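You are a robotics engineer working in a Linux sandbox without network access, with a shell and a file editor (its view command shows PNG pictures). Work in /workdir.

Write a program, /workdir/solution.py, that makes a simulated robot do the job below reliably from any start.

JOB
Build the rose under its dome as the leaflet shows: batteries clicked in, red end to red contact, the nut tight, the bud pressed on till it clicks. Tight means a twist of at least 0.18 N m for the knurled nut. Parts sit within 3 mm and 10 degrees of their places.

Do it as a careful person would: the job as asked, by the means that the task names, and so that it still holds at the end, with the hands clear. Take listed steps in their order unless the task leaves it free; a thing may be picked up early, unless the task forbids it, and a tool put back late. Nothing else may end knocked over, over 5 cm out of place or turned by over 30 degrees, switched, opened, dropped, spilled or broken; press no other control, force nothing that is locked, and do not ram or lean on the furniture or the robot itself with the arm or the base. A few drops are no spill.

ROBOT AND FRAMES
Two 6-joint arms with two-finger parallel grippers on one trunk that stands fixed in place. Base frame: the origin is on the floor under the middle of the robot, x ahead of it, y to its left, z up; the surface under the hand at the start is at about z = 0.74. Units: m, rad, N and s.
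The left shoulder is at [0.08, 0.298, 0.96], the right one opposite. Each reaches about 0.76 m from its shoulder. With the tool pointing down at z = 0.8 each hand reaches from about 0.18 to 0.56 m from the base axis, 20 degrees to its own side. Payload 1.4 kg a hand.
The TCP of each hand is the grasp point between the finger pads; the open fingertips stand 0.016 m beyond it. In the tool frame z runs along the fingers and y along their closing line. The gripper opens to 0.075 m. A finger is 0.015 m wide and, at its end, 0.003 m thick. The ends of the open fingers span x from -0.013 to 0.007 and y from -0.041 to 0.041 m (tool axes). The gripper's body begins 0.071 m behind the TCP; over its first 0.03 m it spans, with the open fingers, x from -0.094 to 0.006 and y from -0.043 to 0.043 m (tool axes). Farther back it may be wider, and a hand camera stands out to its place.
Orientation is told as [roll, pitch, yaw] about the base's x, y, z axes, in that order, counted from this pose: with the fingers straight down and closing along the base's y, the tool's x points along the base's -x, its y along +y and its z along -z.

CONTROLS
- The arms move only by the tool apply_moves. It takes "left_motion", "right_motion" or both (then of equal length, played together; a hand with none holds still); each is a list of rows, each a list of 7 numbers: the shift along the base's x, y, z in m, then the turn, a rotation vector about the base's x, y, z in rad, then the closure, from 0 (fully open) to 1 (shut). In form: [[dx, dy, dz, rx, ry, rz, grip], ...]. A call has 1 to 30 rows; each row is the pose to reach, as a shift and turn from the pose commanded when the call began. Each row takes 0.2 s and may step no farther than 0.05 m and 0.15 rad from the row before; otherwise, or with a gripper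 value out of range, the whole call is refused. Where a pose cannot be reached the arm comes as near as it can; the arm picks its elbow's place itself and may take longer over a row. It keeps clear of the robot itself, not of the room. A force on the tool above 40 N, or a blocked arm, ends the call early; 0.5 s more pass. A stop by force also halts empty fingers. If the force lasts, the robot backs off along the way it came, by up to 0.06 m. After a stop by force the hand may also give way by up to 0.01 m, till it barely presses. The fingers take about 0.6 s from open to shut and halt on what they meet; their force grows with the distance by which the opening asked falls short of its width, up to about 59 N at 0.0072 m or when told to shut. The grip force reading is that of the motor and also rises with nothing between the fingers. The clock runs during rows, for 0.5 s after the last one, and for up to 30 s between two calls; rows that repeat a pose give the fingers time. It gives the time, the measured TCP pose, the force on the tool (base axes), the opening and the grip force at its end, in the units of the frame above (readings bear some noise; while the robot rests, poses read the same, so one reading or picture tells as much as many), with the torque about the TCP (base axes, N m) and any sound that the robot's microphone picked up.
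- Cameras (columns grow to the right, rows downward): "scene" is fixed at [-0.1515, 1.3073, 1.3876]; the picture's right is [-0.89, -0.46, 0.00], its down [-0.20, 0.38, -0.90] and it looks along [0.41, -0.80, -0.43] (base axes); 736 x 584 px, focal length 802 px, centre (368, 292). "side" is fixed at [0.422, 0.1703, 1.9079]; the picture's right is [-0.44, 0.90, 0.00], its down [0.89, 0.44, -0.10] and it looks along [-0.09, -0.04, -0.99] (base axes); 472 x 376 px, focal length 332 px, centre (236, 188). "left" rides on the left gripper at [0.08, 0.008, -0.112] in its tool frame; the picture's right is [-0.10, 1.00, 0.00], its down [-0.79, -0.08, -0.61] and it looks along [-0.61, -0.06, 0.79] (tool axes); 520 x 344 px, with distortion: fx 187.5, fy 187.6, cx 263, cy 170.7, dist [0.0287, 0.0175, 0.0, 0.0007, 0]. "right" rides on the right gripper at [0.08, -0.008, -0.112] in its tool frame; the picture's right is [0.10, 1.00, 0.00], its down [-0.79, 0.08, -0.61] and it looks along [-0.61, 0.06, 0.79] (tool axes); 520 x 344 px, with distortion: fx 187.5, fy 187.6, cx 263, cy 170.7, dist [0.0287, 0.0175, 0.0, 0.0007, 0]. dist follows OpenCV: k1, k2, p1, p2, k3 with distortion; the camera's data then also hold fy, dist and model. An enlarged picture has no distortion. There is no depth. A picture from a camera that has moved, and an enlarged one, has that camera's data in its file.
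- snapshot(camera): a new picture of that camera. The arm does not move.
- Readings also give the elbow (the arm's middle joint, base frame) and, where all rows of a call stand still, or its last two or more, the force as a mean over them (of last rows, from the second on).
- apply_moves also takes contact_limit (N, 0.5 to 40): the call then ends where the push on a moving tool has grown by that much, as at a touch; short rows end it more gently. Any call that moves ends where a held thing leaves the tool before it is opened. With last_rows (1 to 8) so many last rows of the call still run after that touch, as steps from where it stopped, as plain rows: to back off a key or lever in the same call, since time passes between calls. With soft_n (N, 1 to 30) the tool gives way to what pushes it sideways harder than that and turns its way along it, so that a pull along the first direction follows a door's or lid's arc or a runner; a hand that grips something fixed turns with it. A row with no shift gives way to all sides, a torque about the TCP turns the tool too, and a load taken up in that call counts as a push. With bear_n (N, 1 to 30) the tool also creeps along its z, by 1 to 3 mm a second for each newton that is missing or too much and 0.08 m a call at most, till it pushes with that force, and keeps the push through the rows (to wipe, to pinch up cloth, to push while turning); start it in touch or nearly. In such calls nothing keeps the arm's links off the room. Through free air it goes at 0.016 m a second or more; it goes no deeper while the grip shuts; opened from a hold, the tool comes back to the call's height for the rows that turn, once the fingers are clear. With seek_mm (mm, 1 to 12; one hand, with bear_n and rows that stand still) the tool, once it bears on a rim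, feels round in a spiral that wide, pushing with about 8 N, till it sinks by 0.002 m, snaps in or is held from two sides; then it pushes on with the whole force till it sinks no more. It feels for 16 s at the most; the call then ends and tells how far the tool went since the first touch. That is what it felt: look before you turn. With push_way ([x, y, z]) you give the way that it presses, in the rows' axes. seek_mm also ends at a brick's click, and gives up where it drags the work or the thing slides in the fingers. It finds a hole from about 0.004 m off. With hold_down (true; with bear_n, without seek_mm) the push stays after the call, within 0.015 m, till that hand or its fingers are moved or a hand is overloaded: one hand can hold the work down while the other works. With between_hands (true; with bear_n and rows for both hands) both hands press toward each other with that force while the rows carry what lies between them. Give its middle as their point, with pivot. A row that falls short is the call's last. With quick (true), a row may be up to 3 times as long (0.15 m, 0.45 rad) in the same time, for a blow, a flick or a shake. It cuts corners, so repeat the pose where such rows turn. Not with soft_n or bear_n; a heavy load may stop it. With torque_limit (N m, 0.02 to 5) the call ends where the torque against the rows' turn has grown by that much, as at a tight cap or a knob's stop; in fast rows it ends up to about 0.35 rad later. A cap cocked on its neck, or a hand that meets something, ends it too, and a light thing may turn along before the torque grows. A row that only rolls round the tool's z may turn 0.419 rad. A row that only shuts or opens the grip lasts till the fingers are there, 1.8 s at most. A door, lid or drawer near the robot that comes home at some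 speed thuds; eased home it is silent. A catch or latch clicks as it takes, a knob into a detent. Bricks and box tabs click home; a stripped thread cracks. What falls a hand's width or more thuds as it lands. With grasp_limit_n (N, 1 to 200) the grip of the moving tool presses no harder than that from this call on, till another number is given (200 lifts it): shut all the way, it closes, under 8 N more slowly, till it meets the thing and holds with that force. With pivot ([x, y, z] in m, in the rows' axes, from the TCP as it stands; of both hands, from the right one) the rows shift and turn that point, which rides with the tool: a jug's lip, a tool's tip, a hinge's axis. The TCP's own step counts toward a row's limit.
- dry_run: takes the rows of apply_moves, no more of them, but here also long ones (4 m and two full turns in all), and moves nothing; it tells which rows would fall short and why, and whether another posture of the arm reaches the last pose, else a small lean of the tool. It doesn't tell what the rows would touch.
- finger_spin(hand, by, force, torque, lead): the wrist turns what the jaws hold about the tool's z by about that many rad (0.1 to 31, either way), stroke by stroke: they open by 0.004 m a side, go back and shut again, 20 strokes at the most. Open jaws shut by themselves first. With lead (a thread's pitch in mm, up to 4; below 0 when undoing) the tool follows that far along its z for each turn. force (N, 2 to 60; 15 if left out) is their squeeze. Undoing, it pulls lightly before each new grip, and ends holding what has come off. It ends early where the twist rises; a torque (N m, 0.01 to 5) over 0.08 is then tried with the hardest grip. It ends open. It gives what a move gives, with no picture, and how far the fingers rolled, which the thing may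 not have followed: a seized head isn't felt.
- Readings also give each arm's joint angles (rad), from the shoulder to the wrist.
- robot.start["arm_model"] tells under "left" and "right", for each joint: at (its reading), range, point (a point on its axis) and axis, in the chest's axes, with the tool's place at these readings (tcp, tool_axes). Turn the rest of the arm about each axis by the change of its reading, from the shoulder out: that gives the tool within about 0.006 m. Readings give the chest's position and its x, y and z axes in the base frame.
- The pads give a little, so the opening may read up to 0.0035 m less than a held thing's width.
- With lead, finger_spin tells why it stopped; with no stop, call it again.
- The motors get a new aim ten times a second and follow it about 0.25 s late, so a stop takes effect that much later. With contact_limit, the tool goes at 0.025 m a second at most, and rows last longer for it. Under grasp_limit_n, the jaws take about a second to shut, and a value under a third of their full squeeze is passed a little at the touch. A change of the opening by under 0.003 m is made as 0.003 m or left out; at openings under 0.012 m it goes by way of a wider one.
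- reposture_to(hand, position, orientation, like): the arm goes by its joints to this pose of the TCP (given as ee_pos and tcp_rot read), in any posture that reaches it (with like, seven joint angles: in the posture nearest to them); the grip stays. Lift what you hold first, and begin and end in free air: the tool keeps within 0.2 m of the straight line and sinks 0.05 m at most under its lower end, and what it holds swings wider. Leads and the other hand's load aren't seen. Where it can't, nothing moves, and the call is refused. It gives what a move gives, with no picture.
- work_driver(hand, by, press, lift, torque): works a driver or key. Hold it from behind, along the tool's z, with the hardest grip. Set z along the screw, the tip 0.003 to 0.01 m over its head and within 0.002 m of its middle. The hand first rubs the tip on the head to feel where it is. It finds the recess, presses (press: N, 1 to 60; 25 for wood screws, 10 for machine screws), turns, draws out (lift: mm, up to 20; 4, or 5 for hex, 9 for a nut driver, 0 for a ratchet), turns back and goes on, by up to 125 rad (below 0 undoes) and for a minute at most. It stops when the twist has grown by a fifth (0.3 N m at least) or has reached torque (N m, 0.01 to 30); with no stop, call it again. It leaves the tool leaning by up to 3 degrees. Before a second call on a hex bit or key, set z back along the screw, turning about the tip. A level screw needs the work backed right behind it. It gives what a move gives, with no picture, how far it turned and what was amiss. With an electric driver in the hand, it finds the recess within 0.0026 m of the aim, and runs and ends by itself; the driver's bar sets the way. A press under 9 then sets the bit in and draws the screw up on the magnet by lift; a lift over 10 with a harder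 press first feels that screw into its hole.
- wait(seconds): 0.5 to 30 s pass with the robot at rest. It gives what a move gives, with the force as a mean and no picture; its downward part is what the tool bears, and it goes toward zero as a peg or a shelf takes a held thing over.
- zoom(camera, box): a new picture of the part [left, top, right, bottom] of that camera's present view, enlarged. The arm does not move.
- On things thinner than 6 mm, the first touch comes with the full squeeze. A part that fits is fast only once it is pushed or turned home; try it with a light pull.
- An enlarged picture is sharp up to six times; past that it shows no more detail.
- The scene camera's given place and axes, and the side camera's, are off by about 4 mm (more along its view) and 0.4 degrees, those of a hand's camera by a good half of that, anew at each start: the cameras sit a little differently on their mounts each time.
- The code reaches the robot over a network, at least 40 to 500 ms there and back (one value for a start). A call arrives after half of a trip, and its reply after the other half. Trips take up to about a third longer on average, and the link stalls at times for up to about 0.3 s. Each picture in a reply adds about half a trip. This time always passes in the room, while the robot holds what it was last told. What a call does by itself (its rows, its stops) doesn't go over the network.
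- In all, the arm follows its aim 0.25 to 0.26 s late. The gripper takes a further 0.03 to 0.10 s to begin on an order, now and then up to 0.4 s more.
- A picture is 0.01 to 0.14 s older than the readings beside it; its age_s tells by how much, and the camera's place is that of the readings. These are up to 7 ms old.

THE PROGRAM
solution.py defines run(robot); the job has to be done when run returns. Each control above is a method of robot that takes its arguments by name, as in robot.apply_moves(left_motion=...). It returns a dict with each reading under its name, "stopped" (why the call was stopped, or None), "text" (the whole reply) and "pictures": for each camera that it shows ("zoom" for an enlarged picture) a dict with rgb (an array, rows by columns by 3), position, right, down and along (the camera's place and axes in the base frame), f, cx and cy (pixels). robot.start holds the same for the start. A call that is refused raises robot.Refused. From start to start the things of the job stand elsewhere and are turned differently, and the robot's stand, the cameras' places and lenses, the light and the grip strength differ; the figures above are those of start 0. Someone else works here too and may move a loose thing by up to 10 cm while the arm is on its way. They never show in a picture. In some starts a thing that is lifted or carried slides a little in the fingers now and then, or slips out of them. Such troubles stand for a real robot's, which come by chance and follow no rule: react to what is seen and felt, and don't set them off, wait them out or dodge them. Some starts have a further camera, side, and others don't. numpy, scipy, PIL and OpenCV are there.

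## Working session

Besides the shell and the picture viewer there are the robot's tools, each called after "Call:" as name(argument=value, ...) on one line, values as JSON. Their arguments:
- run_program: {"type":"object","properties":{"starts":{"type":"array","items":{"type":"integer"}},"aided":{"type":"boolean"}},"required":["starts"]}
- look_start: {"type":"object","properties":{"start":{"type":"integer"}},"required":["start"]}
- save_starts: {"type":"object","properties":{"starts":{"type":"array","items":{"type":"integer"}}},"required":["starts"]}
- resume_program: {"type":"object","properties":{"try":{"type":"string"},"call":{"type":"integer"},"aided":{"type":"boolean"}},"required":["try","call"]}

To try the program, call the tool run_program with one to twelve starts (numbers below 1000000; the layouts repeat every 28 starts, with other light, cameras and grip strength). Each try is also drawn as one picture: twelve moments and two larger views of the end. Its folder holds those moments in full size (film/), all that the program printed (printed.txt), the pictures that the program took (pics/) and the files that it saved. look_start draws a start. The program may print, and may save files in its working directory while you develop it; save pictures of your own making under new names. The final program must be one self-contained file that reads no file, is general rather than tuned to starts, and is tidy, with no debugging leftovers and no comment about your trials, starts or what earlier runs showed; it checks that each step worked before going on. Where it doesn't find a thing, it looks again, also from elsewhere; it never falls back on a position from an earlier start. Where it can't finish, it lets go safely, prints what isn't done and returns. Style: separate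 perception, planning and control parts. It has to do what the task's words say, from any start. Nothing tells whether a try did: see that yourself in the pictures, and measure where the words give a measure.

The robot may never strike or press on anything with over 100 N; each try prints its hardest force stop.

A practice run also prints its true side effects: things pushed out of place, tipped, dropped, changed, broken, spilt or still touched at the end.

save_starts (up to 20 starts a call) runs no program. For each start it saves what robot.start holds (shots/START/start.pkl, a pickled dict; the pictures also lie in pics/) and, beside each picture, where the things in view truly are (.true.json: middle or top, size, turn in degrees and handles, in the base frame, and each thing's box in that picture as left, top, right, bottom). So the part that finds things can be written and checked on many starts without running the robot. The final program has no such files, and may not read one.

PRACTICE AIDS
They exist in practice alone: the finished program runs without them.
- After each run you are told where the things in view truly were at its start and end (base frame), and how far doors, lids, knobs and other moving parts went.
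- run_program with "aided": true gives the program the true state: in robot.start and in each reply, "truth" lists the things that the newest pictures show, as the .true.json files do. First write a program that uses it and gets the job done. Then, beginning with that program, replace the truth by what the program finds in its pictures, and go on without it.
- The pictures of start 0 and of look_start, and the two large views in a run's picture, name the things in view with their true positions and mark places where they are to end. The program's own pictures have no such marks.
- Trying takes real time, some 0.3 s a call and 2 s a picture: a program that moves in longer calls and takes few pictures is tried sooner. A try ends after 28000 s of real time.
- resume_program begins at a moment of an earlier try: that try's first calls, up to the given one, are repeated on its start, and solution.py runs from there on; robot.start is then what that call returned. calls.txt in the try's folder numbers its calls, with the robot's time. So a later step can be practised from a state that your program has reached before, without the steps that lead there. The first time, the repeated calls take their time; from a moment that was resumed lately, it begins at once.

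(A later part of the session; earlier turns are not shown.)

```bash
cd /workdir && cat src/control.py src/skills.py
```

```text
import re
from contextlib import suppress
import numpy as np
from scipy.spatial.transform import Rotation
from geometry import *
from kinematics import *
from armmodel import *
from robotshape import *

# ----------------------------------------------------------------------------
# Rows for the arms, with their errors and their friction made up for.
# ----------------------------------------------------------------------------
FRICTION, FRICTION_BY_LOAD = np.array([[3.6, 1.5, 6.0, 4.3, 4.8, 4.5], [0, 1.15, 0, 0, 8.0, 0]]) * 1e-3
SAG, SAG_BY_LOAD = np.array([[-0.4, 0.8, -2.5, 1.8, 0, 0], [0, -0.28, 0, 0, -3.0, 0]]) * 1e-3
ROW_SHIFT, ROW_TURN, ROW_JOINT = 0.044, 0.13, 0.25
MOST_ROWS = 30
MOST_GIVE = 0.1
LEANS = np.array([np.eye(4)] + [turn(axis, angle * DEG) for angle in (0.5, 1, 2, 3, 4.5, 6, 8)
                                for axis in [UP, -UP, *[(np.cos(way), np.sin(way), 0) for way in np.arange(12) * 30 * DEG]]])


def note(*words):  # dev
    pass  # dev


class Trouble(Exception):
    """A step did not go as planned."""


class Stance:
    """How an arm stands at rest: its readings, how far they lag the command, and its opening.

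    The scatter is what pictures have shown of its joints' errors beyond the model.
    """

    scatter = np.zeros(6)

    def __init__(self, model, joints, lag, width):
        self.model, self.joints, self.lag, self.width = model, joints, lag, width

    @property
    def true_joints(self):
        return self.joints + self.scatter + self.model.joint_errors(self.joints, self.lag)

    @property
    def tool(self):
        return self.model.forward(self.true_joints)


class Arm:
    """What is known of one arm and what it was last told."""

    def __init__(self, model, reply):
        self.model, self.hand, self.chain = model, model.hand, model.chain
        self.command, self.command_known = read_tool(reply, self.hand), False
        self.closure, self.weight = 0.0, 0.0
        self.read(reply)

    def read(self, reply):
        self.reading = list(reply[self.hand + "_joint angles"])
        joints = read_joints(reply, self.hand)
        lag = self.chain.solve(self.command) - joints
        self.command_known &= abs(lag).max() < 0.07
        self.stance = Stance(self.model, joints, np.nan_to_num(lag), reply[self.hand + "_width"])

    @property
    def pose(self):
        return self.stance.tool

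    @property
    def joints(self):
        return self.stance.true_joints

    @property
    def width(self):
        return self.stance.width

    def opening(self, width):
        """Sets the opening for the rows to come."""
        self.closure = float(np.clip(1 - width / FULL_OPENING, 0, 1))

    def lags(self, joints, push):
        """How far the joints lag while the tool pushes with this force, and how much more as they move."""
        weight = self.model.weight_torques(joints)
        pushing = self.chain.jacobian(joints)[:3].T @ (push + self.weight * UP)
        return SAG + SAG_BY_LOAD * weight + pushing / JOINT_STIFFNESS, FRICTION + FRICTION_BY_LOAD * abs(weight - pushing)

    def commands(self, path, pushes=None):
        """Poses to command so that the true joints pass these angles in turn, with the tool pushing so."""
        before, poses = self.joints, []
        standing, friction = self.lags(before, np.zeros(3))
        drag = np.clip((self.stance.lag - standing) / friction, -1, 1)
        for joints, push in zip(path, np.broadcast_to(0.0 if pushes is None else pushes, (len(path), 3))):
            drag = np.clip(drag + (joints - before) / 0.002, -1, 1)
            standing, friction = self.lags(joints, push)
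            lag = standing + drag * friction
            readings = joints - self.model.joint_errors(joints - self.model.values[self.model.ZERO], lag)
            poses.append(self.chain.forward(readings + lag))
            before = joints
        return poses

    def paced(self, path, speed):
        """The joint angles for each row along a path from where the arm stands; speed 1 is the fastest."""
        corners = np.vstack([self.joints, path])
        parts = np.ceil(abs(np.diff(corners, axis=0)).max(1) / 0.03 + 1e-9).astype(int)
        dense = np.vstack([np.linspace(a, b, n, endpoint=False) for a, b, n in zip(corners, corners[1:], parts)]
                          + [corners[-1]])
        tools = self.chain.forward(dense)
        steps = np.max([np.linalg.norm(np.diff(tools[:, :3, 3], axis=0), axis=1) / ROW_SHIFT,
                        turn_angles(tools[1:], tools[:-1]) / ROW_TURN,
                        abs(np.diff(dense, axis=0)).max(1) / ROW_JOINT], 0)
        way = np.r_[0, np.cumsum(steps + 1e-9)] / speed
        shares = np.r_[0.5, np.ones(max(0, int(np.ceil(way[-1] - 1.5)))), 0.65, 0.3, 0.1]
        marks = np.cumsum(shares) / shares.sum() * way[-1]
        return np.column_stack([np.interp(marks, way, angles) for angles in dense.T])

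    def within_limits(self, poses):
        """These commands, with more put in where a row would be too long."""
        rows = [self.command]
        for goal in poses:
            step = difference(goal, rows[-1])
            parts = int(max(np.linalg.norm(step[:3]) / 0.049, np.linalg.norm(step[3:]) / 0.147)) + 1
            rows += [*between(rows[-1], goal, parts + 1)[1:-1], goal] if parts > 1 else [goal]
        return rows[1:]

    def eased(self, tool, pivot=FINGERTIP * UP):
        """The pose, leant about a point in its frame by as little as brings it within reach."""
        centre = pose(apply(tool, pivot))
        tools = centre @ LEANS @ inverse(centre) @ tool
        return tools[np.argmax(self.model.slack(self.model.solve(tools)) > 0.01)]

    def line(self, tools):
        """The joint angles on straight lines from where the tool is through these poses."""
        corners = [self.pose, *tools]
        path = self.model.solve(np.vstack([between(a, b, 9)[1:] for a, b in zip(corners, corners[1:])]))
        if self.model.slack(path).min() < -0.01:
            raise Trouble(f"the {self.hand} arm cannot reach there")
        return path


class Rig:
    """The robot's controls; clicked tells whether a click has been heard since it was last cleared."""

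    def __init__(self, robot, models):
        self.robot, self.reply = robot, robot.start
        self.arms = {hand: Arm(models[hand], robot.start) for hand in HANDS}
        self.clicked = False

    def call(self, name, **arguments):
        try:
            self.reply = getattr(self.robot, name)(**arguments)
        except self.robot.Refused as refusal:
            raise Trouble(str(refusal))
        self.clicked |= bool(re.search("snap|click", str(self.reply.get("heard"))))
        return self.reply

    def read(self, hands):
        for hand in hands:
            self.arms[hand].read(self.reply)

    def stances(self):
        return {hand: arm.stance for hand, arm in self.arms.items()}

    def play(self, poses, opening=None, **options):
        """Commands these poses for each hand, a row each; the fingers go to the opening once the hand is under way."""
        poses = {hand: self.arms[hand].within_limits(goals) for hand, goals in poses.items()}
        count = max(map(len, poses.values()))
        for first in range(0, count, MOST_ROWS):
            motions, ends = {}, {}
            for hand, row_poses in poses.items():
                arm = self.arms[hand]
                rows = motions[hand + "_motion"] = []
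                for row in range(first, min(count, first + MOST_ROWS)):
                    ends[hand] = row_poses[min(row, len(row_poses) - 1)]
                    if opening is not None and row == min(4, count // 2):
                        arm.opening(opening)
                    rows.append([*map(float, difference(ends[hand], arm.command)), arm.closure])
            stopped = self.call("apply_moves", **motions, **options)["stopped"]
            if stopped:
                for hand, arm in self.arms.items():
                    arm.command, arm.command_known = read_tool(self.reply, hand), False
                self.read(HANDS)
                raise Trouble(stopped)
            for hand in poses:
                self.arms[hand].command = ends[hand]
            self.read(poses)

    def regain(self, hand):
        """Makes the commanded pose known again; only in free air."""
        arm = self.arms[hand]
        if not arm.command_known:
            angles = Rotation.from_matrix(arm.command[:3, :3] @ TOOL_DOWN).as_euler("xyz")
            before = arm.pose  # dev
            with suppress(Trouble):
                self.call("reposture_to", hand=hand, position=arm.command[:3, 3].tolist(), orientation=angles.tolist(),
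                          like=arm.reading)
                arm.command_known = True
            self.read([hand])
            note("regain", hand, difference(arm.pose, before), arm.command_known)  # dev

    def follow(self, paths, speed=1.0, opening=None):
        """Moves the hands along paths of true joint angles."""
        self.play({hand: self.arms[hand].commands(self.arms[hand].paced(path, speed)) for hand, path in paths.items()}, opening)

    def glide(self, hand, *tools, speed=0.3):
        """Moves the tool in straight lines through these poses."""
        self.follow({hand: self.arms[hand].line(tools)}, speed)

    def trim(self, hand, goal, point, within):
        """Corrects the tool until this point in its frame lies where it would at the goal."""
        arm, aim = self.arms[hand], goal
        for _ in range(3):
            miss = apply(goal, point) - apply(arm.pose, point)
            if np.linalg.norm(miss * (1, 1, 0.5)) < within:
                return
            self.glide(hand, aim)
            aim = shifted(aim, 0.6 * (apply(goal, point) - apply(arm.pose, point)))

    def press(self, hand, goal, force):
        """Goes to a pose, pushes there with this force and eases off; gives the tool's pose at the height of the push."""
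        arm = self.arms[hand]
        joints, rows = arm.line([goal])[-1], int(np.linalg.norm(force) / 4) + 2
        ramp = np.r_[np.linspace(0, 1, rows + 1)[1:], 1][:, None] * force
        self.play({hand: arm.commands(np.r_[np.linspace(arm.joints, joints, rows + 1)[1:], [joints]], ramp)})
        pressed = arm.pose
        self.play({hand: arm.commands([arm.joints] * (rows // 2), np.linspace(force, 0 * force, rows // 2 + 1)[1:])})
        return pressed

    def wipe(self, hand, goal, force):
        """Presses down where the tool is, moves to the goal against the friction, and eases off."""
        arm = self.arms[hand]
        path = arm.paced(arm.line([goal]), 0.2)
        push = force * (0.4 * unit(goal[:3, 3] - arm.pose[:3, 3]) - UP)
        pushes = [*np.linspace(0 * UP, -force * UP, 3), *[push] * len(path), -force * UP, 0 * UP]
        self.play({hand: arm.commands([*[arm.joints] * 3, *path, *path[[-1, -1]]], np.array(pushes))})

    def unload(self, hand):
        """Stops making up for the weight of what the hand has set down."""
        arm = self.arms[hand]
        if arm.weight:
            self.play({hand: arm.commands([arm.joints] * 2, [arm.weight / 2 * -UP, arm.weight * -UP])})
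            arm.weight = 0.0

    def open_to(self, hand, width):
        self.play({hand: [self.arms[hand].command]}, width)

    def shut(self, hand, force=200):
        self.arms[hand].closure = 1.0
        self.play({hand: [self.arms[hand].command]}, grasp_limit_n=force)
import itertools
from contextlib import suppress
import numpy as np
from geometry import *
from kinematics import *
from shapes import *
from control import *
from collision import *
from grasps import *
from planner import *
from sight import *
from leaflet import *

# ----------------------------------------------------------------------------
# Picking up, handing over and setting down.
# ----------------------------------------------------------------------------
GRIP_FORCES = {LARGE_RING: 20, SMALL_RING: 20, PETAL: 40}
WEIGHTS = {DOME: 1.8}
DRAG_FORCE = 3
EMPTY = 0.4 * MM
LOOKOUTS = np.array(list(itertools.product((0.22, 0.36, 0.5), (-0.1, 0.08, 0.26, 0.44, 0.6), (0.98, 1.1))))


class Missing(Trouble):
    """A thing has to be looked for again."""

    def __init__(self, thing, why="is not where it was"):
        super().__init__(f"the {thing.kind.name} {why}")
        self.thing = thing


class Hands:
    """What the two hands do with one part at a time."""

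    def __init__(self, rig, sight, bench):
        self.rig, self.sight, self.bench, self.arms = rig, sight, bench, rig.arms
        self.grasp = None

    def load(self, hand):
        return next((thing for thing in self.bench.things if thing.holder is self.arms[hand]), None)

    def body(self, hand, joints=None, first=0):
        arm, load = self.arms[hand], self.load(hand)
        return arm_balls(arm.model, arm.joints if joints is None else joints, arm.width,
                         load and load_balls(load.kind, load.local), fine=False, first=first)

    def router(self, hand, opening=0.0):
        arm, load = self.arms[hand], self.load(hand)
        obstacles = Obstacles.of([thing.shape for thing in self.bench.things if thing is not load],
                                 self.body(OTHER[hand])[:, :3])
        return Router(arm.model, obstacles, max(arm.width, opening), load and load_balls(load.kind, load.local))

    def travel(self, hand, joints, opening=None):
        """Moves a hand to a posture, clear of everything; tells whether there was a way."""
        arm, load = self.arms[hand], self.load(hand)
        if abs(joints - arm.joints).max() < 0.06 and opening is None:
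            return True
        router = self.router(hand, opening or 0.0)
        if router.width > arm.width + 4 * MM and router.room(arm.joints) < 4 * MM:
            for higher in router.raised(arm.joints, 0.05):
                self.travel(hand, higher)
        path = router.route(arm.joints, joints)
        if path:
            self.rig.follow({hand: path}, 0.6 if load and load.kind is DOME else 1.0, opening)
            self.rig.regain(hand)
        return bool(path)

    def rise(self, hand, height=None):
        """Lifts a hand straight up: so far, or else until it is higher than anything on the bench."""
        arm = self.arms[hand]
        height = height or TABLE_HEIGHT + 0.22 - arm.pose[2, 3]
        router = self.router(hand)
        router.ends = [(arm.joints, router.room(arm.joints))]
        for higher in router.raised(arm.joints, height) if height > 0.01 else ():
            if router.clear(arm.joints, higher):
                self.rig.follow({hand: [higher]}, 0.7)

    def park(self, hand):
        """Takes a hand out of the way; the other one goes first if it has to."""
        if not (self.travel(hand, PARKED) or self.travel(OTHER[hand], PARKED) and self.travel(hand, PARKED)):
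            raise Trouble(f"no clear way for the {hand} arm")

    def reach(self, hand, tool, opening=None):
        """Brings a hand to a pose; the other one makes way if it is empty."""
        joints, other = self.arms[hand].model.solve(tool), OTHER[hand]
        if self.arms[hand].model.slack(joints) < -0.01:
            raise Trouble(f"the {hand} arm cannot reach there")
        crowded = not self.load(other) and Obstacles([self.body(other)[:, :3]]).room(self.body(hand, joints), 0.09) < 0.08
        if crowded or not self.travel(hand, joints, opening):
            if not self.load(other):
                self.park(other)
            if not self.travel(hand, joints, opening):
                raise Trouble(f"no clear way for the {hand} arm")

    def post(self, hand, marks, eyes, better_than=0.0):
        """Takes a hand's camera to where it adds most to the views of these marks from these places, if there is such a place."""
        arm = self.arms[hand]
        spots = LOOKOUTS * (1, arm.chain.side, 1)
        tools = np.array([pose(spot, frame(way, np.cross(UP, way))) @ turn(UP, roll)
                          for spot, way in zip(spots, marks.mean(0) - spots) for roll in (-0.9, 0, 0.9)])
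        postures = arm.model.solve(tools[strain(arm.model, tools, 0.12) < 1.3])
        router, other = self.router(hand), Obstacles([self.body(OTHER[hand])[:, :3]])
        merits = np.array([self.sight.worth_from(hand, joints, marks, eyes) - 0.12 * abs(joints - arm.joints) @ Router.WEIGHTS
                           for joints in postures])
        return any(other.room(self.body(hand, joints), 0.07) > 0.06 and router.room(joints) > Router.MARGIN - MM
                   and self.travel(hand, joints) for joints in postures[np.argsort(-merits)[:sum(merits > better_than)]])

    def watch(self, main, marks, wanted=0.45):
        """Posts the other hand's camera where it sees these marks from a second side, if no camera does."""
        best = self.sight.witnesses(main, marks)[0][1]
        if best < wanted:
            self.post(OTHER[main], marks, [self.sight.eye(main)], best)

    def held(self, thing):
        """The grasp by which a part is now held."""
        width = np.clip(self.grasp.width, thing.holder.width, thing.holder.width + 3.5 * MM)
        return Grasp(thing.kind, inverse(thing.local), width, places=self.grasp.places, passes=self.grasp.passes)

    def take(self, hand, thing, grasp):
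        """Shuts the fingers on a part; tells whether they found it."""
        arm = self.arms[hand]
        with suppress(Trouble):
            self.rig.shut(hand, GRIP_FORCES.get(thing.kind, 200) / (2 if thing.kind is PETAL and grasp.width > 0.02 else 1))
        note("shut", arm.width, self.rig.reply[hand + "_grip_force"])  # dev
        return arm.width > EMPTY and abs(arm.width - grasp.width) < (5 if grasp.places else 15) * MM

    def check_hold(self, thing):
        """Finds how the part sits in the fingers; tells whether it was seen there."""
        arm, points = thing.holder, box(thing.middle, thing.kind.mesh.radius + 5 * MM)
        if arm.width < EMPTY:
            thing.put_on(None, thing.pose)
            arm.weight = 0.0
            raise Missing(thing)
        for others in (1, 3):
            views = self.sight.pictures(arm.hand, marks_on(thing), points, others)
            look = self.sight.locate(views, thing, {thing: loose(thing.kind, 2 * MM)}, swung(thing))
            note("hold", look, thing)  # dev
            if look.agreement(thing) > POSSIBLE:
                return bool(look.adopt())
            self.watch(arm.hand, marks_on(thing), 1.0)
        return False

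    def close_in(self, hand, goal):
        """Brings the open fingers round a part; if they end up aside, they go back and come again."""
        arm, start, aim = self.arms[hand], self.arms[hand].pose, goal
        for tolerance in (2.2 * MM, 2.6 * MM, 3.2 * MM):
            self.rig.glide(hand, backed(aim, 0.02), aim)
            miss = apply(goal, FINGERTIP * UP) - apply(arm.pose, FINGERTIP * UP)
            note("at grasp", -miss, "elbow %.2f" % arm.joints[2])  # dev
            if np.linalg.norm(miss) < tolerance:
                return
            self.rig.glide(hand, backed(aim, 0.02))
            if np.linalg.norm(miss) > 7 * MM:
                break
            aim = shifted(aim, 0.5 * miss)
        self.rig.glide(hand, start)
        raise Trouble(f"something is in the way of the {hand} hand")

    def spot(self, hand, thing):
        """Finds a part that lies before this hand; gives the look."""
        views = self.sight.pictures(hand, marks_on(thing), box(thing.middle, thing.kind.mesh.radius + 8 * MM))
        doubts = {thing: loose(thing.kind, 2 * MM, 5 * DEG)}
        look = self.sight.locate(views, thing, doubts)
        note("before pick", look, thing)  # dev
        if thing.kind is STEM and thing.pose[2, 2] < 0.7:
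            reverse = look.links[thing].pose @ at(z=112, pitch=180)
            look = max(look, self.sight.examine(views, doubts, guesses={thing: reverse}), key=lambda look: look.agreement(thing))
            note("either way", look, thing)  # dev
        if look.agreement(thing) < POSSIBLE:
            raise Missing(thing)
        return look.adopt()

    def approach(self, thing, move):
        self.reach(move.hand, backed(move.tool, STANDOFF), move.opening)
        return self.spot(move.hand, thing)

    def pick(self, thing, move, look, height=LIFT):
        hand, arm = move.hand, self.arms[move.hand]
        if abs(arm.width - move.opening) > 2 * MM:
            self.rig.open_to(hand, move.opening)
        goal = look.correction(arm) @ move.tool
        self.close_in(hand, goal)
        miss = difference(arm.pose, goal)[:3] @ goal[:3, :3] * (1, 0, 1)
        if not self.take(hand, thing, move.grasp):
            self.let_go(hand, thing, move.opening)
            raise Trouble(f"the fingers missed the {thing.kind.name}")
        self.grasp, arm.weight, thing.failures = move.grasp, WEIGHTS.get(thing.kind, 0.0), ()
        spin = inverse(move.part) @ thing.pose if thing.kind.symmetry else np.eye(4)
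        thing.put_on(arm, arm.pose @ pose(-miss) @ inverse(move.grasp.settled) @ spin)
        self.rig.glide(hand, *self.lifts(arm, height))
        self.check_hold(thing)

    def drag(self, thing, move, look, shift):
        arm = self.arms[move.hand]
        goal = look.correction(arm) @ move.tool
        self.rig.glide(arm.hand, shifted(backed(goal, 0.01), 6 * MM * UP), goal)
        note("on it", difference(arm.pose, goal))  # dev
        self.rig.wipe(arm.hand, shifted(goal, shift), DRAG_FORCE)
        note("dragged", difference(arm.pose, shifted(goal, shift)))  # dev
        thing.pose, thing.failures = shifted(thing.pose, shift), ()
        self.rig.glide(arm.hand, shifted(arm.pose, 0.012 * UP), shifted(backed(arm.pose, 0.03), 0.02 * UP))
        self.spot(arm.hand, thing)

    def lifts(self, arm, height):
        """The poses by which a part is lifted clear; it is drawn in if the arm is at full stretch."""
        first = arm.eased(shifted(arm.pose, (height - LIFT / 2) * UP))
        inward = unit((arm.chain.foot - first[:3, 3]) * (1, 1, 0))
        tops = np.array([shifted(first, LIFT / 2 * (UP + inward * share)) for share in (0, 0.5, 1, 2)])
        return [first, *tops[arm.model.slack(arm.model.solve(tops)) > 0.02][:1]]

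    def let_go(self, hand, thing, opening):
        """Opens the fingers and draws them back until they are clear of the part."""
        arm = self.arms[hand]
        self.rig.unload(hand)
        self.rig.open_to(hand, opening)
        part, back = Obstacles([surface(*thing.shape)]), backed(arm.pose, 0.02)
        for distance in (0.03, 0.045, 0.06, 0.08):
            if arm.model.slack(arm.model.solve(backed(arm.pose, distance))) > 0:
                back = backed(arm.pose, distance)
                if part.room(moved(back, hand_balls(0.0, False))) > 8 * MM:
                    break
        self.rig.glide(hand, back, speed=0.4)

    def hand_over(self, thing, move):
        giver, taker = thing.holder, self.arms[move.hand]
        self.reach(giver.hand, move.part @ inverse(thing.local))
        self.reach(taker.hand, backed(thing.pose @ move.grasp.pose, STANDOFF), move.opening)
        points = box(thing.middle, thing.kind.mesh.radius + 8 * MM)
        look = self.sight.locate(self.sight.pictures(taker.hand, marks_on(thing), points, 2), thing,
                                 {thing: loose(thing.kind, 1.5 * MM, 4 * DEG)})
        note("before handover", look, thing)  # dev
        if look.agreement(thing) < POSSIBLE:
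            raise Trouble(f"the {thing.kind.name} is not seen in the fingers")
        look.adopt()
        self.close_in(taker.hand, look.correction(taker) @ inverse(look.correction(giver)) @ thing.pose @ move.grasp.pose)
        if not self.take(taker.hand, thing, move.grasp):
            self.let_go(taker.hand, thing, move.opening)
            raise Trouble(f"the {taker.hand} hand missed the {thing.kind.name}")
        opening, self.grasp = self.grasp.width + 12 * MM, move.grasp
        thing.put_on(taker, taker.pose @ inverse(move.grasp.settled))
        self.let_go(giver.hand, thing, opening)
        self.check_hold(thing)

    def set_down(self, thing, move):
        arm = thing.holder
        goal = move.part @ inverse(thing.local)
        self.reach(arm.hand, shifted(goal, LIFT * UP))
        self.rig.glide(arm.hand, shifted(goal, -1.5 * MM * UP))
        thing.put_on(None, move.part)
        thing.stages += (move.part,)
        self.let_go(arm.hand, thing, move.opening)
```

```bash
cd /workdir && cat src/scout.py src/sight.py src/leaflet.py; cat dev/devjob.py; cat dev/build.py
```

```text
import numpy as np
from geometry import *
from kinematics import *
from shapes import *
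from spotting import *
from bench import *
from control import *
from sight import *
from skills import *
from survey import *

# ----------------------------------------------------------------------------
# Noticing that things have moved, and finding them again.
# ----------------------------------------------------------------------------
STRAY = 0.14


class Scout:
    def __init__(self, hands):
        self.hands, self.rig, self.bench, self.sight = hands, hands.rig, hands.bench, hands.sight
        self.cameras, self.shown = self.sight.cameras, {}

    def colour_shares(self, view, thing):
        """How surely each point on a thing shows in its own colour; nan where it is hidden."""
        mesh = thing.kind.mesh
        points, faces = mesh.scatter(max(3 * MM, mesh.radius / 20))
        solid = mesh.colours[faces] != GLASS
        points, colours = apply(thing.pose, points[solid]), mesh.colours[faces[solid]]
        clear = view.shows(points) & ~meets(view, points, [other.shape for other in self.bench.things], 3 * MM)[0]
        shares = view.palette(view.sample(view.project(points)[None])[0])[np.arange(len(points)), colours]
        return np.where(clear, shares, np.nan)

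    def moved_things(self):
        """The loose things that have lost their colour in a fixed camera's picture since they last showed in it."""
        view, moved = self.cameras.take("scene"), []
        for thing in self.bench.things:
            if thing.holder is None and thing.kind is not LEAFLET:
                shares = self.colour_shares(view, thing)
                place, before = self.shown.get(thing, (thing.middle, shares))
                if np.linalg.norm(place - thing.middle) > 4 * MM:
                    place, before = thing.middle, shares
                both = np.isfinite(shares + before)
                if before[both].sum() > max(4, 0.2 * np.nansum(before)) and shares[both].sum() < 0.55 * before[both].sum():
                    note("moved", thing.kind.name, "%.1f %.1f" % (before[both].sum(), shares[both].sum()))  # dev
                    moved.append(thing)
                self.shown[thing] = place, np.where(np.isfinite(shares), shares, before)
        return moved

    def empty_hands(self):
        return [hand for hand in HANDS if not self.hands.load(hand)]

    def views_round(self, marks, points, count):
        """Pictures of these points from so many lookouts of each empty hand, and from the fixed cameras."""
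        views = []
        for hand in self.empty_hands():
            self.hands.rise(hand)
            self.hands.park(hand)
        for hand in self.empty_hands():
            for _ in range(count):
                if self.hands.post(hand, marks, [view.pose[:3, 3] for view in views], -0.1):
                    views += filter(None, [self.cameras.enlarge(hand, points)])
            self.hands.park(hand)
        return views + list(filter(None, [self.cameras.enlarge(camera, points) for camera in self.cameras.fixed]))

    def views_of_bench(self, swing):
        """The first round of pictures again, with the arms swung aside by this angle."""
        views = []
        for hand in self.empty_hands():
            for posture in SURVEY_POSTURES + swing * np.eye(6)[0]:
                if self.hands.travel(hand, posture):
                    views += self.cameras.beyond_fingers(hand)
            self.hands.park(hand)
        return views + [view for camera in self.cameras.fixed for view in self.cameras.tiles(camera, BENCH, 2.6)]

    def take_in(self, views, low, high, lost=None):
        """Brings the bench up to date with what these views show of a stretch of it."""
        bench, bases = self.bench, self.bench.of(BASE)
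        self.cameras.calibration.pin(views)
        before = list(bench.things)
        bench.drop_unseen(views, low, high, lost)
        chart = Chart(views, low, high)
        bench.find_flat_things(chart)
        bench.find_tall_things(chart)
        bench.find_small_parts(chart)
        for thing in bench.of(BASE) + bench.of(CALYX):
            if thing not in before:
                thing.pose = spun_to_marks(thing.kind, thing.pose, best_views(views, thing.middle, thing.kind.mesh.radius, 8))
        for old in bases:
            for new in bench.of(BASE):
                old.pose = new.pose
                bench.things.remove(new)
            bench.things.append(old)
        for thing in bench.things:  # dev
            if thing not in before:  # dev
                note("found", thing.kind.name, "%.2f" % thing.agreement, thing.middle, thing.kind.unrest(thing.pose) / DEG + 1)  # dev

    def views_of_base(self):
        base = self.bench.of(BASE)[0]
        return self.views_round(marks_on(base) + 0.02 * UP, np.vstack([box(base.middle, 0.09), base.middle + 0.14 * UP]), 3)

    def search_base(self, kind):
        if self.bench.of(BASE) and kind is not DOME:
            middle, views = self.bench.of(BASE)[0].middle[:2], self.views_of_base()
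            self.cameras.calibration.pin(views)
            self.bench.find_on_base(kind, Chart(views, middle - 0.09, middle + 0.09))
            for thing in self.bench.of(kind):  # dev
                note("on base?", thing.kind.name, "%.2f" % thing.agreement, thing.middle)  # dev

    def search(self, kind, lost=None, in_seat=bool):
        """Looks round where a thing was lost, over the whole bench, in its seat and on the base; tells whether none is lacking.

        The bench goes first, since a part is easily mistaken among the rose's own.
        """
        if lost:
            spot = np.r_[lost.middle[:2], TABLE_HEIGHT + 0.01]
            marks = spot + np.stack(np.meshgrid(*[np.linspace(-0.07, 0.07, 5)] * 2, [0]), -1).reshape(-1, 3)
            reach = STRAY + (kind.mesh.radius if kind in UPRIGHT else 0)
            points = np.vstack([box(spot, reach)[[0, 1, 3, 4]], spot + 2 * kind.mesh.middle])
            self.take_in(self.views_round(marks, points, 3), spot[:2] - reach, spot[:2] + reach, lost)
        for swing in (0.0, 0.15):
            if self.bench.lacks(kind):
                self.take_in(self.views_of_bench(swing), BENCH_LOW, BENCH_HIGH)
            if self.bench.lacks(kind) and not in_seat():
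                self.search_base(kind)
        return not self.bench.lacks(kind)

    def lies_elsewhere(self, thing):
        """Whether one more loose thing of a built-in part's kind turns up, and not in that part's place."""
        self.bench.things.remove(thing)
        try:
            self.search(thing.kind, thing)
        finally:
            self.bench.things = [other for other in self.bench.things
                                 if other.kind is not thing.kind or np.linalg.norm(other.middle - thing.middle) > 4 * MM] + [thing]
        return len(self.bench.of(thing.kind)) > thing.kind.count
import copy
import itertools
import numpy as np
from geometry import *
from kinematics import *
from shapes import *
from robotshape import *
from fitting import *
from spotting import *
from bench import *
from control import *
from cameras import *

# ----------------------------------------------------------------------------
# Close looks: parts, what they go into and the hands, all fitted to the same pictures.
# ----------------------------------------------------------------------------
WIDE = (5 * MM, 2.5 * MM, 1.3 * MM, 0.8 * MM)
CERTAIN, LIKELY, POSSIBLE = 0.68, 0.52, 0.42
STANDING = spread([2 * MM, 2 * MM, 0.3 * MM], [3e-3, 3e-3, 2 * DEG])
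ADRIFT = spread([8 * MM, 8 * MM, 0.3 * MM], [3e-3, 3e-3, 2 * DEG])
SLIDES = 12 * MM * np.array([0 * UP, X_AXIS, -X_AXIS, Y_AXIS, -Y_AXIS])
SEATED = spread([0.25 * MM, 0.25 * MM, 0.4 * MM], [1.2 * DEG, 1.2 * DEG, 2.5 * DEG])


def loose(kind, shift=4 * MM, angle=8 * DEG):
    return free_link(kind, np.eye(4), shift, angle).covariance


def built_doubts(thing):
    """The doubts about a built-in part and all that carries it."""
    return {thing: STANDING} if thing.holder is None else {**built_doubts(thing.holder), thing: SEATED}


def neighbour_doubts(bench, holder, spot):
    """The doubts about what carries a part, and about the other parts that it carries near this spot."""
    return {**built_doubts(holder), **{thing: SEATED for thing in bench.things
                                       if thing.holder is holder and np.linalg.norm(thing.middle - spot) < 0.035}}


def marks_on(thing, below=np.inf):
    """A few points spread over a thing, up to this height over its lowest."""
    points = apply(thing.pose, thing.kind.mesh.scatter(4 * MM)[0])
    points = points[points[:, 2] < points[:, 2].min() + below]
    return points[::len(points) // 30 + 1]


def swung(thing):
    """Poses in the hand to which a part may have swung between the fingertips."""
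    tips = pose((FINGERTIP - 4 * MM) * UP)
    return [tips @ at(pitch=angle) @ inverse(tips) @ thing.local for angle in ((4, -4, 9, -9) if thing.kind is DOME else (12, -12))]


def box(centre, radius):
    return centre + radius * np.vstack([np.eye(3), -np.eye(3)])


def hole_spin(view, base):
    """The angle by which the dark, square hole in the base's post shows turned against the base's pose; 0 if it is unclear."""
    across = np.arange(-6, 6.1, 0.25)
    cells = np.ravel(across[:, None] + 1j * across)
    points = apply(base.pose, np.column_stack([cells.real, cells.imag, np.full(len(cells), POST_TOP)]) * MM)
    light = view.sample(view.project(points)[None])[0].sum(1)
    hole, face = np.median(light[abs(cells) < 2]), np.median(light[abs(abs(cells) - 5.5) < 0.5])
    dark = cells[(light < (hole + face) / 2) & (abs(cells) < 5.8)]
    if hole > 0.75 * face or not 0.75 < len(dark) * 0.25 ** 2 / 6.5 ** 2 < 1.3:
        return 0.0
    corners = (dark - dark.mean()) ** 4
    note("hole %.2f %.2f %.2f" % (hole / face, len(dark) / 16 / 42.25, abs(corners.sum()) / abs(corners).sum()))  # dev
    return np.angle(-corners.sum()) / 4 * (abs(corners.sum()) > 0.25 * abs(corners).sum())


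class Look:
    """The outcome of a fit; nothing changes until it is adopted."""

    def __init__(self, fit, links, tools):
        self.fit, self.links, self.tools = fit, links, tools

    def agreement(self, *things):
        shares, counts = np.transpose([self.fit.agreement(self.links[thing]) for thing in things])
        return shares @ counts / max(counts.sum(), 25)

    def misplaced(self, thing):
        """Whether the things that were fitted beside this one should show, but do not."""
        others = [other for other in self.links if other is not thing]
        return sum(self.fit.agreement(self.links[other])[1] for other in others) > 60 and self.agreement(*others) < 0.35

    def adopt(self):
        for thing, link in self.links.items():
            thing.local = link.pose
        return self

    def correction(self, arm):
        """What turns a pose among the things into the pose that this arm has to be sent to."""
        stance = next(stance for stance in self.tools if stance.model is arm.model)
        return stance.tool @ inverse(self.tools[stance].pose)


class Sight:
    def __init__(self, rig, cameras, bench):
        self.rig, self.cameras, self.bench = rig, cameras, bench

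    def eye(self, camera):
        return self.cameras.lens(camera).pose[:3, 3]

    def worth(self, lens, marks, eyes, stances):
        """How much a camera adds to the views of these marks that were had from these other places."""
        middle = marks.mean(0)
        way = lens.pose[:3, 3] - middle
        clear = lens.inside(lens.project(marks), 8) & (way @ lens.pose[:3, 2] < 0)
        if not clear.any():
            return 0.0
        others = [thing.shape for thing in self.bench.things if np.linalg.norm(thing.middle - middle) > 0.03]
        clear &= ~meets(lens, marks, others + robot_shapes(stances), 5 * MM)[0]
        crossing = min((np.linalg.norm(np.cross(unit(way), unit(eye - middle))) for eye in eyes), default=1)
        return min(1, lens.focal * SHARPEST_ZOOM * MM / np.linalg.norm(way) / 2.5) * clear.mean() * crossing

    def witnesses(self, main, marks):
        """The other cameras with their worth, the best first."""
        worths = {camera: self.worth(self.cameras.lens(camera), marks, [self.eye(main)], self.rig.stances())
                  for camera in self.cameras.lenses if camera != main}
        return sorted(worths.items(), key=lambda entry: -entry[1])

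    def worth_from(self, hand, joints, marks, eyes):
        """The worth that this hand's camera would have at another posture."""
        model = self.rig.arms[hand].model
        stances = {**self.rig.stances(), hand: Stance(model, joints - model.values[model.ZERO], np.zeros(6), 0.02)}
        lens = copy.copy(self.cameras.lens(hand))
        lens.links = [Link(model.forward(joints) @ model.camera_in_tool)]
        return self.worth(lens, marks, eyes, stances)

    def pictures(self, main, marks, points, more=1):
        """Enlarged pictures that hold these points, from the main camera and those that add most on the marks."""
        cameras = [main] + [camera for camera, worth in self.witnesses(main, marks)[:more] if worth > 0.12]
        views = [self.cameras.enlarge(camera, points) for camera in cameras]
        return [view for view in views if view]

    def examine(self, views, doubts, reaches=WIDE, guesses=None):
        """Fits these things, each within its doubt of where it is on its holder, or of a guess at that."""
        tools = self.cameras.calibration.place(views)
        links = {thing: Link((guesses or {}).get(thing, thing.local), doubt) for thing, doubt in doubts.items()}

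        def chain(holder, view):
            if holder is None:
                return []
            if not isinstance(holder, Thing):
                return [tools[view.stances[holder.hand]]]
            return chain(holder.holder, view) + [links.get(holder) or Link(holder.local)]

        middle = np.mean([thing.middle for thing in doubts], 0)
        sightings = [(view, thing.kind.mesh, chain(thing, view)) for view in views for thing in doubts]
        sightings += [(view, fingers_shape(stance.width), [tools[stance]]) for view in views for stance in view.stances.values()
                      if np.linalg.norm(stance.tool[:3, 3] - middle) < 0.25]
        scenery = {view: self.bench.scenery(middle, *doubts) + robot_shapes(view.stances, False) for view in views}
        return Look(Fit(sightings, scenery.get).solve(reaches), links, tools)

    def anchor(self, views, doubts):
        """As examine; if the base, with what is built on it, has slid, it is followed."""
        look, base = self.examine(views, doubts), next((thing for thing in doubts if thing.kind is BASE), None)
        built = [thing for thing in doubts if thing is base or thing.holder in doubts]
        if base and look.agreement(*built) < LIKELY:
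            for shift in SLIDES:
                wide = self.examine(views, {**doubts, base: ADRIFT}, (12 * MM, 8 * MM, *WIDE), {base: shifted(base.local, shift)})
                note("slid?", shift, "%.2f %.2f" % (look.agreement(*built), wide.agreement(*built)), wide.links[base].pose[:3, 3] - base.local[:3, 3])  # dev
                if wide.agreement(*built) > max(LIKELY, look.agreement(*built) + 0.15):
                    base.local = wide.links[base].pose
                    return self.examine(views, doubts)
        return look

    def locate(self, views, thing, doubts, guesses=()):
        """As anchor; if the thing is not surely where it is expected, these guesses and the poses near it are tried."""

        def trials():
            yield from guesses
            yield from (thing.local @ at(yaw=yaw) for yaw in (30, -30) if thing.kind is CALYX)
            holder = thing.pose @ inverse(thing.local)
            for found in itertools.islice(nearby_poses(thing.kind, thing.pose, views, self.bench.scenery(thing.middle, thing)), 5):
                yield inverse(holder) @ found

        best = self.anchor(views, doubts)
        merit = best.agreement(thing) + 0.04
        for guess in trials() if merit < CERTAIN + 0.04 else ():
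            look = self.examine(views, {**doubts, thing: loose(thing.kind)}, WIDE, {thing: guess})
            if look.agreement(thing) > merit:
                best, merit = look, look.agreement(thing)
                if merit > CERTAIN + 0.08:
                    break
        return best
import numpy as np
from geometry import *
from shapes import *

# ----------------------------------------------------------------------------
# The steps of the leaflet.
# ----------------------------------------------------------------------------


class Step:
    """A part's seat in the base's frame and the kind of part that takes it. Lengths are given in millimetres.

    Heights count from the seat: at the mouth the part first meets what takes it, below inside it is surely in,
    and at each of the releases it may be let go. It finds its way in from as far aside as the play,
    and may at first stay as much higher as the leeway.
    It comes straight down from the entry; at the sighting height, what takes it can be seen past it.
    A part that clicks is pushed home in the grip if it can be, and else let go and pressed.
    """

    def __init__(self, name, kind, seat, target, mouth, inside, play, releases=(0,)):
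        self.name, self.kind, self.seat, self.target = name, kind, seat, target
        self.mouth, self.inside, self.play, self.releases = mouth * MM, inside * MM, play * MM, np.array(releases) * MM
        self.entry = max(self.mouth + 20 * MM, 50 * MM - seat[2, 3])
        self.sighting = self.mouth + (19 if kind in (SMALL_RING, BUD) else 6) * MM
        self.leeway = {NUT: 5, BATTERY: 6, BUD: 2}.get(kind, 0) * MM
        self.tolerance = (2.3 if kind is DOME else 3.5) * MM
        self.clicks = kind in (BATTERY, BUD)


STEM_TOP = 142


def on_stem(name, kind, height, yaw=0):
    mouth = STEM_TOP - height
    return Step(name, kind, at(z=height, yaw=yaw), STEM, mouth, mouth - 10, 1.4, np.linspace(0, mouth - 20, 4))


STEPS = [
    Step("front battery", BATTERY, at(0, -BATTERY_SIDE, BATTERY_HEIGHT, pitch=90), BASE, 12, 8, 1.5, (0, 6)),
    Step("back battery", BATTERY, at(0, BATTERY_SIDE, BATTERY_HEIGHT, pitch=90), BASE, 12, 8, 1.5, (0, 6)),
    Step("cover", COVER, at(z=30), BASE, 24, 20, 1.4, (0, 8)),
    Step("nut", NUT, at(z=44.6), BASE, 9.4, 7.4, 1.2),
    Step("stem", STEM, at(z=30), BASE, 24, 20, 0.8),
    on_stem("front leaf", LEAF, 54, -90),
    on_stem("left leaf", LEAF, 68, 180),
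    on_stem("right leaf", LEAF, 82),
    on_stem("calyx", CALYX, 96),
    *[Step(f"{side} petal", PETAL, at(yaw=90 * quarter) @ at(PETAL_CIRCLE, 0, 115), CALYX, 12, 8, 1.0)
      for quarter, side in enumerate(("right", "back", "left", "front"))],
    Step("large ring", LARGE_RING, at(z=115), STEM, 27, 21, 2.5, (8, 13)),
    Step("small ring", SMALL_RING, at(z=125), STEM, 17, 13, 2.5, (9, 11)),
    Step("bud", BUD, at(z=137), STEM, 5, 3, 1.5, (0, 2)),
    Step("dome", DOME, at(z=30), BASE, 6, 4, 3),
]
STEPS[-1].entry = 157 * MM
IN_ANY_ORDER = (BATTERY, PETAL)
"""dev: notes with overlays, checkpoints"""
from draw import *
import job
from job import *
STATE={'rig':None,'n':0,'dir':'.'}
os.makedirs('looks',exist_ok=True) if os.getcwd().startswith('/workdir/runs') else None
def fmt(x):
    if isinstance(x,np.ndarray) and x.shape==(6,): return dfmt(x)
    if isinstance(x,np.ndarray): return str((x*1e3).round(1))
    if isinstance(x,(float,np.floating)): return '%.1f'%(x*1e3) if abs(x)<.3 else '%.1f'%x
    return str(x)
def dfmt(d): return '[%.1f %.1f %.1f %.0fdeg]'%(*d[:3]*1e3,np.linalg.norm(d[3:])/DEG)
def show(look,title):
    ims=[]
    for v in {s[0]:0 for s in look.fit.sightings}:
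        out=[o for o in look.fit.outlines if o.view is v]; k=480/v.size[0]
        im=cv2.resize(v.rgb[:,:,::-1],None,fx=k,fy=k,interpolation=cv2.INTER_AREA); im=(255*(im/255.)**0.7).astype(np.uint8)
        for o in out:
            for p,m in zip(v.pixels(apply(o.placement(),o.points))[::2],o.matched[::2]): cv2.circle(im,tuple(np.round(((p+.5)*k-.5)*8).astype(int)),5,(255,255,0) if m>.5 else (255,0,255),-1,cv2.LINE_AA,3)
        im=np.ascontiguousarray(im[::-1,::-1] if v.camera in HANDS else im[30:-30]); cv2.putText(im,title,(3,14),0,.45,(0,0,0),3); cv2.putText(im,title,(3,14),0,.45,(255,255,255),1); ims.append(im)
    for i,im in enumerate(ims): cv2.imwrite(f"{STATE['dir']}/looks/{STATE['rig'].robot.n:04d}_{STATE['n']:03d}_{i}.jpg",im)
    STATE['n']+=1
def note(*words):
    rig=STATE['rig']; out=[]; look=None
    if rig is None: return
    for w in words:
        if isinstance(w,Look): look=w
        elif isinstance(w,Thing) and look: L=look.links[w]; out.append(f'{w.kind.name} {look.agreement(w):.2f} d{dfmt(difference(L.pose@pose(w.kind.mesh.middle),L.expected@pose(w.kind.mesh.middle)))}')
        else: out.append(fmt(w))
    if look: out.append('/'.join(v.camera[:2] for v in {s[0]:0 for s in look.fit.sightings}))
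    if look: show(look,f'{rig.robot.n} '+' '.join(o.split(' d[')[0] for o in out))
    line=f"[{rig.robot.n}] "+' '.join(out)
    with open(STATE['dir']+'/notes.txt','a') as f: f.write(' '.join(line.split())+'\n')
def save(obj,rig,name):
    robot=rig.robot; rig.robot=None; pickle.dump(obj,open(f"{STATE['dir']}/ck_{robot.n:04d}_{name}.pkl",'wb')); rig.robot=robot
def checkpoint(J,step):
    note('=====',step.name,'t=%.0f'%getattr(J.rig.robot,'t',0)); save(J,J.rig,step.name.replace(' ',''))
import bench as B
Rig.clicked=False
B.print=lambda *a:note(*[str(x) for x in a]) if STATE['rig'] else None
for m in list(sys.modules.values()):
    if '/workdir/src' in str(getattr(m,'__file__','')): m.note=note; m.checkpoint=checkpoint
def restore(run,call): return pickle.load(open(glob.glob(f'{path_of(run)}/ck_{call:04d}_*')[0],'rb'))
def begin(robot):
    J=Job(Recorder(robot)); STATE['rig']=J.rig; save(J,J.rig,'start'); return J
def resume(robot,run,call):
    J=restore(run,call); J.rig.robot=Recorder(robot,call); STATE['rig']=J.rig; return J
def offline():
    os.makedirs('/workdir/tmp/off/looks',exist_ok=True); STATE['dir']='/workdir/tmp/off'; open('/workdir/tmp/off/notes.txt','w')
    for f in glob.glob('/workdir/tmp/off/looks/*')+glob.glob('/workdir/tmp/off/ck*'): os.remove(f)
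def again(run,call):
    """offline: the state at a checkpoint, with the recorded replies to come"""
    J=restore(run,call); J.rig.robot=Replay(run,call); STATE['rig']=J.rig; offline(); return J
def lenient():
    """replay that passes over reposture calls which were not recorded, and skips recorded ones"""
    def regain(s,hand):
        r=s.robot
        if r.i+1<len(r.log) and r.log[r.i+1][1]=='reposture_to': s.call('reposture_to'); s.read([hand])
        s.arms[hand].command_known=True
    Rig.regain=regain
def ck(run,name): return int(sorted(glob.glob(path_of(run)+f'/ck_*{name}*'))[0].split('ck_')[1][:4])
def inject(J,kinds,seed=0,late=False):
    """lets the part of each of these kinds fall once, somewhere on its way to the seat"""
    rng=np.random.default_rng(seed); kinds=list(kinds); plain=Rig.follow
    def follow(s,paths,speed=1.0,opening=None):
        hand=next(iter(paths)); load=J.hands.load(hand); arm=s.arms[hand]
        if load and load.kind in kinds and speed==1.0 and len(paths)==1:
            rows=arm.commands(arm.paced(paths[hand],speed))
            if len(rows)>=8:
                kinds.remove(load.kind); k=min(int(len(rows)*rng.uniform(.7 if late else .05,.95)),len(rows)-3); w=arm.width
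                if k>24: s.play({hand:rows[:k-10]}); rows=rows[k-10:]; k=10
                rows=arm.within_limits(rows[:k+3]); R=[[*map(float,difference(r,arm.command)),1.0 if i<len(rows)-3 else float(max(0,1-(w+.02)/FULL_OPENING))] for i,r in enumerate(rows)]
                s.call('apply_moves',**{hand+'_motion':R}); arm.command=rows[-1]; s.read([hand]); s.shut(hand)
                note('DROP',load.kind.name,load.middle,s.reply.get('heard')); print('drop',load.kind.name,load.middle.round(3))
                raise Trouble('dropped')
        plain(s,paths,speed,opening)
    Rig.follow=follow
def persist(J):
    """goes on after a step has been given up"""
    while J.steps_left():
        J.run()
        if J.steps_left():
            step=J.next_step()
            if step.kind in (STEM,CALYX,LEAF): break
            J.done.add(step.name)
"""concatenates src into the final solution (argument: output path)"""
import re,ast,sys,collections
PARTS=[("MODELS: geometry, the robot, the kit and the leaflet","geometry kinematics armmodel meshes shapes robotshape leaflet"),
       ("PERCEPTION","colours views fitting calibration spotting bench cameras sight"),
       ("PLANNING","collision grasps planner"),
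       ("CONTROL","control survey skills fitter screwing scout"),
       ("THE JOB","job")]
HEAD='''"""Builds the rose under its dome as the leaflet shows.

The hand cameras first survey the bench, which calibrates the arms and finds every part. Each part is then picked up,
looked at in the fingers and over its seat, put in, and checked in new pictures; a step that fails is tried again.
"""
import collections
import copy
import itertools
import re
from contextlib import suppress
from functools import cached_property, lru_cache

import cv2
import numpy as np
from scipy.linalg import block_diag
from scipy.spatial import cKDTree
from scipy.spatial.transform import Rotation
from scipy.special import expit
'''
out=HEAD; seen=collections.defaultdict(list)
for title,mods in PARTS:
    out+='\n\n# '+'='*76+f'\n# {title}\n# '+'='*76+'\n'
    for k,m in enumerate(mods.split()):
        L=[l for l in open(f'/workdir/src/{m}.py').read().split('\n') if not re.match(r'(from \S+ )?import ',l) and not l.rstrip().endswith('# dev')]
        s=re.sub(r'\n{4,}','\n\n\n','\n'.join(L)).strip('\n')
        for n in ast.parse(s).body:
            for name in [n.name] if isinstance(n,(ast.FunctionDef,ast.ClassDef)) else [x.id for t in getattr(n,'targets',[]) for x in ast.walk(t) if isinstance(x,ast.Name) and isinstance(x.ctx,ast.Store)]: seen[name].append(m)
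        out+=('\n\n' if k else '\n')+s+'\n'
print('twice:',{k:v for k,v in seen.items() if len(v)>1})
tree=ast.parse(out); used=collections.Counter([n.id for n in ast.walk(tree) if isinstance(n,ast.Name) and isinstance(n.ctx,ast.Load)]+[n.attr for n in ast.walk(tree) if isinstance(n,ast.Attribute) and isinstance(n.ctx,ast.Load)])
defs=[n.name for n in ast.walk(tree) if isinstance(n,(ast.FunctionDef,ast.ClassDef))]+list(seen)+[a.name for n in tree.body if isinstance(n,(ast.Import,ast.ImportFrom)) for a in n.names if not a.asname]
print('unused:',sorted({d for d in defs if not used[d] and not d.startswith('__') and d!='run'}))
ns={}; exec(compile(out,'solution','exec'),ns); import builtins
stored={n.id for n in ast.walk(tree) if isinstance(n,ast.Name) and isinstance(n.ctx,ast.Store)}|{a.arg for a in ast.walk(tree) if isinstance(a,ast.arg)}|set(defs)|{h.name for h in ast.walk(tree) if isinstance(h,ast.ExceptHandler)}
print('undefined:',{n.id for n in ast.walk(tree) if isinstance(n,ast.Name) and n.id not in ns and n.id not in stored and not hasattr(builtins,n.id)})
print('lines',out.count('\n'),'longest',max(map(len,out.split('\n'))))
open(sys.argv[1] if len(sys.argv)>1 else '/workdir/solution.py','w').write(out)
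```

```bash
cd /workdir && for r in runs/036_* runs/039_*; do echo $r $(tail -1 $r/calls.txt | cut -c1-100); done; ls runs/036_start44 2>/dev/null | head -40; grep -n '"t"\|\x27t\x27' dev/fake.py | head; cat tmp/sweep.out
```

```text
runs/036_start43 766 1312.4 s apply_moves
runs/036_start45 655 972.7 s apply_moves
runs/036_start46 773 1031.6 s apply_moves
runs/036_start47 1479 1779.8 s zoom
runs/036_start48 837 1123.8 s apply_moves
runs/036_start49 773 1224.8 s apply_moves
runs/039_start50 5504 8640.9 s apply_moves
runs/039_start51 1186 1864.7 s apply_movesgrep: warning: stray \ before x
grep: warning: stray \ before x
```

```bash
cd /workdir && sed -n 1,200p dev/fake.py | cut -c1-220 | head -90; cat dev/drops.py
```

```text
"""dev: a kinematic stand-in for the robot, to find slips of the pen"""
from devjob import *
import devjob
class Fake:
    class Refused(Exception): pass
    def __init__(s,H):
        s.H=H; s.n=0; s.t=0.; s.cmd={h:a.command.copy() for h,a in H.arms.items()}; s.w={h:a.width for h,a in H.arms.items()}; s.pics=0; s.start=None
    def reply(s,**k):
        s.n+=1; r={'t':s.t,'text':'','stopped':None,**k}
        for h in HANDS:
            T=s.cmd[h]; q=CHAINS[h].solve(T); assert np.isfinite(q).all(),'unreachable'
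            r.update({h+'_ee_pos':T[:3,3].tolist(),h+'_tcp_rot':Rotation.from_matrix(T[:3,:3]@TOOL_DOWN).as_euler('xyz').tolist(),h+'_joint angles':np.insert(q,2,0).tolist(),h+'_width':s.w[h],h+'_grip_force':0,h+'_force'
        return r
    def apply_moves(s,**kw):
        for h in HANDS:
            rows=kw.get(h+'_motion')
            if rows:
                R=np.array(rows); assert len(R)<=30 and np.isfinite(R).all(); P=np.array([nudged(s.cmd[h],r[:6]) for r in np.vstack([np.zeros(7),R])])
                k=3 if kw.get('quick') else 1
                assert np.linalg.norm(np.diff(P[:,:3,3],axis=0),axis=1).max()<=.05*k,'step'
                if turn_angles(P[1:],P[:-1]).max()>.15*k: print('turn',turn_angles(P[1:],P[:-1]).max())
                s.cmd[h]=P[-1]; s.w[h]=(1-R[-1,6])*.075 if R[-1,6]<1 else (s.w[h] if s.H.load(h) else getattr(s,'want',0)); n=len(R)
        s.t+=.2*n+.7; return s.reply()
    def reposture_to(s,**kw): return s.reply()
    def picture(s,camera):
        s.pics+=1; s.t+=.4; return {**s.P[camera],'rgb':np.full_like(s.P[camera]['rgb'],120)}
    def snapshot(s,camera): return s.reply(pictures={camera:s.picture(camera)})
    def zoom(s,camera,box): return s.reply(pictures={'zoom':s.picture(camera)})
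def fake(run,fresh=False):
    os.makedirs(f'/workdir/tmp/fake/{run}/looks',exist_ok=True); os.chdir(f'/workdir/tmp/fake/{run}'); f=f'/workdir/tmp/lay/J{run}.pkl'
    if fresh or not os.path.exists(f):
        R=Replay(run); J=Job(R); J.rig.robot=None; pickle.dump((J,R.start['pictures']),open(f,'wb'))
    J,P=pickle.load(open(f,'rb')); F=Fake(J.hands); F.P=P; J.rig.robot=F; STATE['rig']=J.rig; open('notes.txt','w')
    Look.agreement=lambda s,*t:.9; Look.misplaced=lambda s,t:False; devjob.show=lambda *a:None; devjob.save=lambda *a:None
    import control
    if control.SAG.any(): control.FRICTION*=1e-3; control.FRICTION_BY_LOAD*=0; control.SAG*=0; control.SAG_BY_LOAD*=0; control.JOINT_STIFFNESS*=100
    import fitter; fitter.snap=lambda rig,*a:setattr(rig,'clicked',True); Screwing.run=lambda s:note('stroke',s.best_stroke()[2]/DEG+1) or True; Scout.moved_things=lambda s:[]
    def take2(s,hand,thing,grasp): s.rig.robot.want=grasp.width; s.rig.shut(hand); return True
    Hands.take=take2
    def examine(s,views,doubts,reaches=None,guesses=None):
        class F: sightings=[]
        return Look(F,{t:Link(t.local) for t in doubts},{st:Link(st.tool) for st in s.rig.stances().values()})
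    Sight.examine=examine; Sight.pictures=lambda *a:[]
    return J
if __name__=='__main__':
    for run in sys.argv[1:]:
        t=time.time(); J=fake(run); job.TRIES=2; J.run(); print(run,'%.0fs'%(time.time()-t),'robot %.0fs'%J.rig.robot.t); J.rig.robot=None; pickle.dump(J,open('stuck.pkl','wb'))
import sys; sys.path.insert(0,'/workdir/dev')
from devjob import *
def run(robot):
    J=begin(robot); n=int(os.getcwd().split('start')[-1])
    inject(J,[BATTERY,COVER,NUT,STEM,LEAF,CALYX,PETAL,LARGE_RING,SMALL_RING,BUD],n); persist(J)
```

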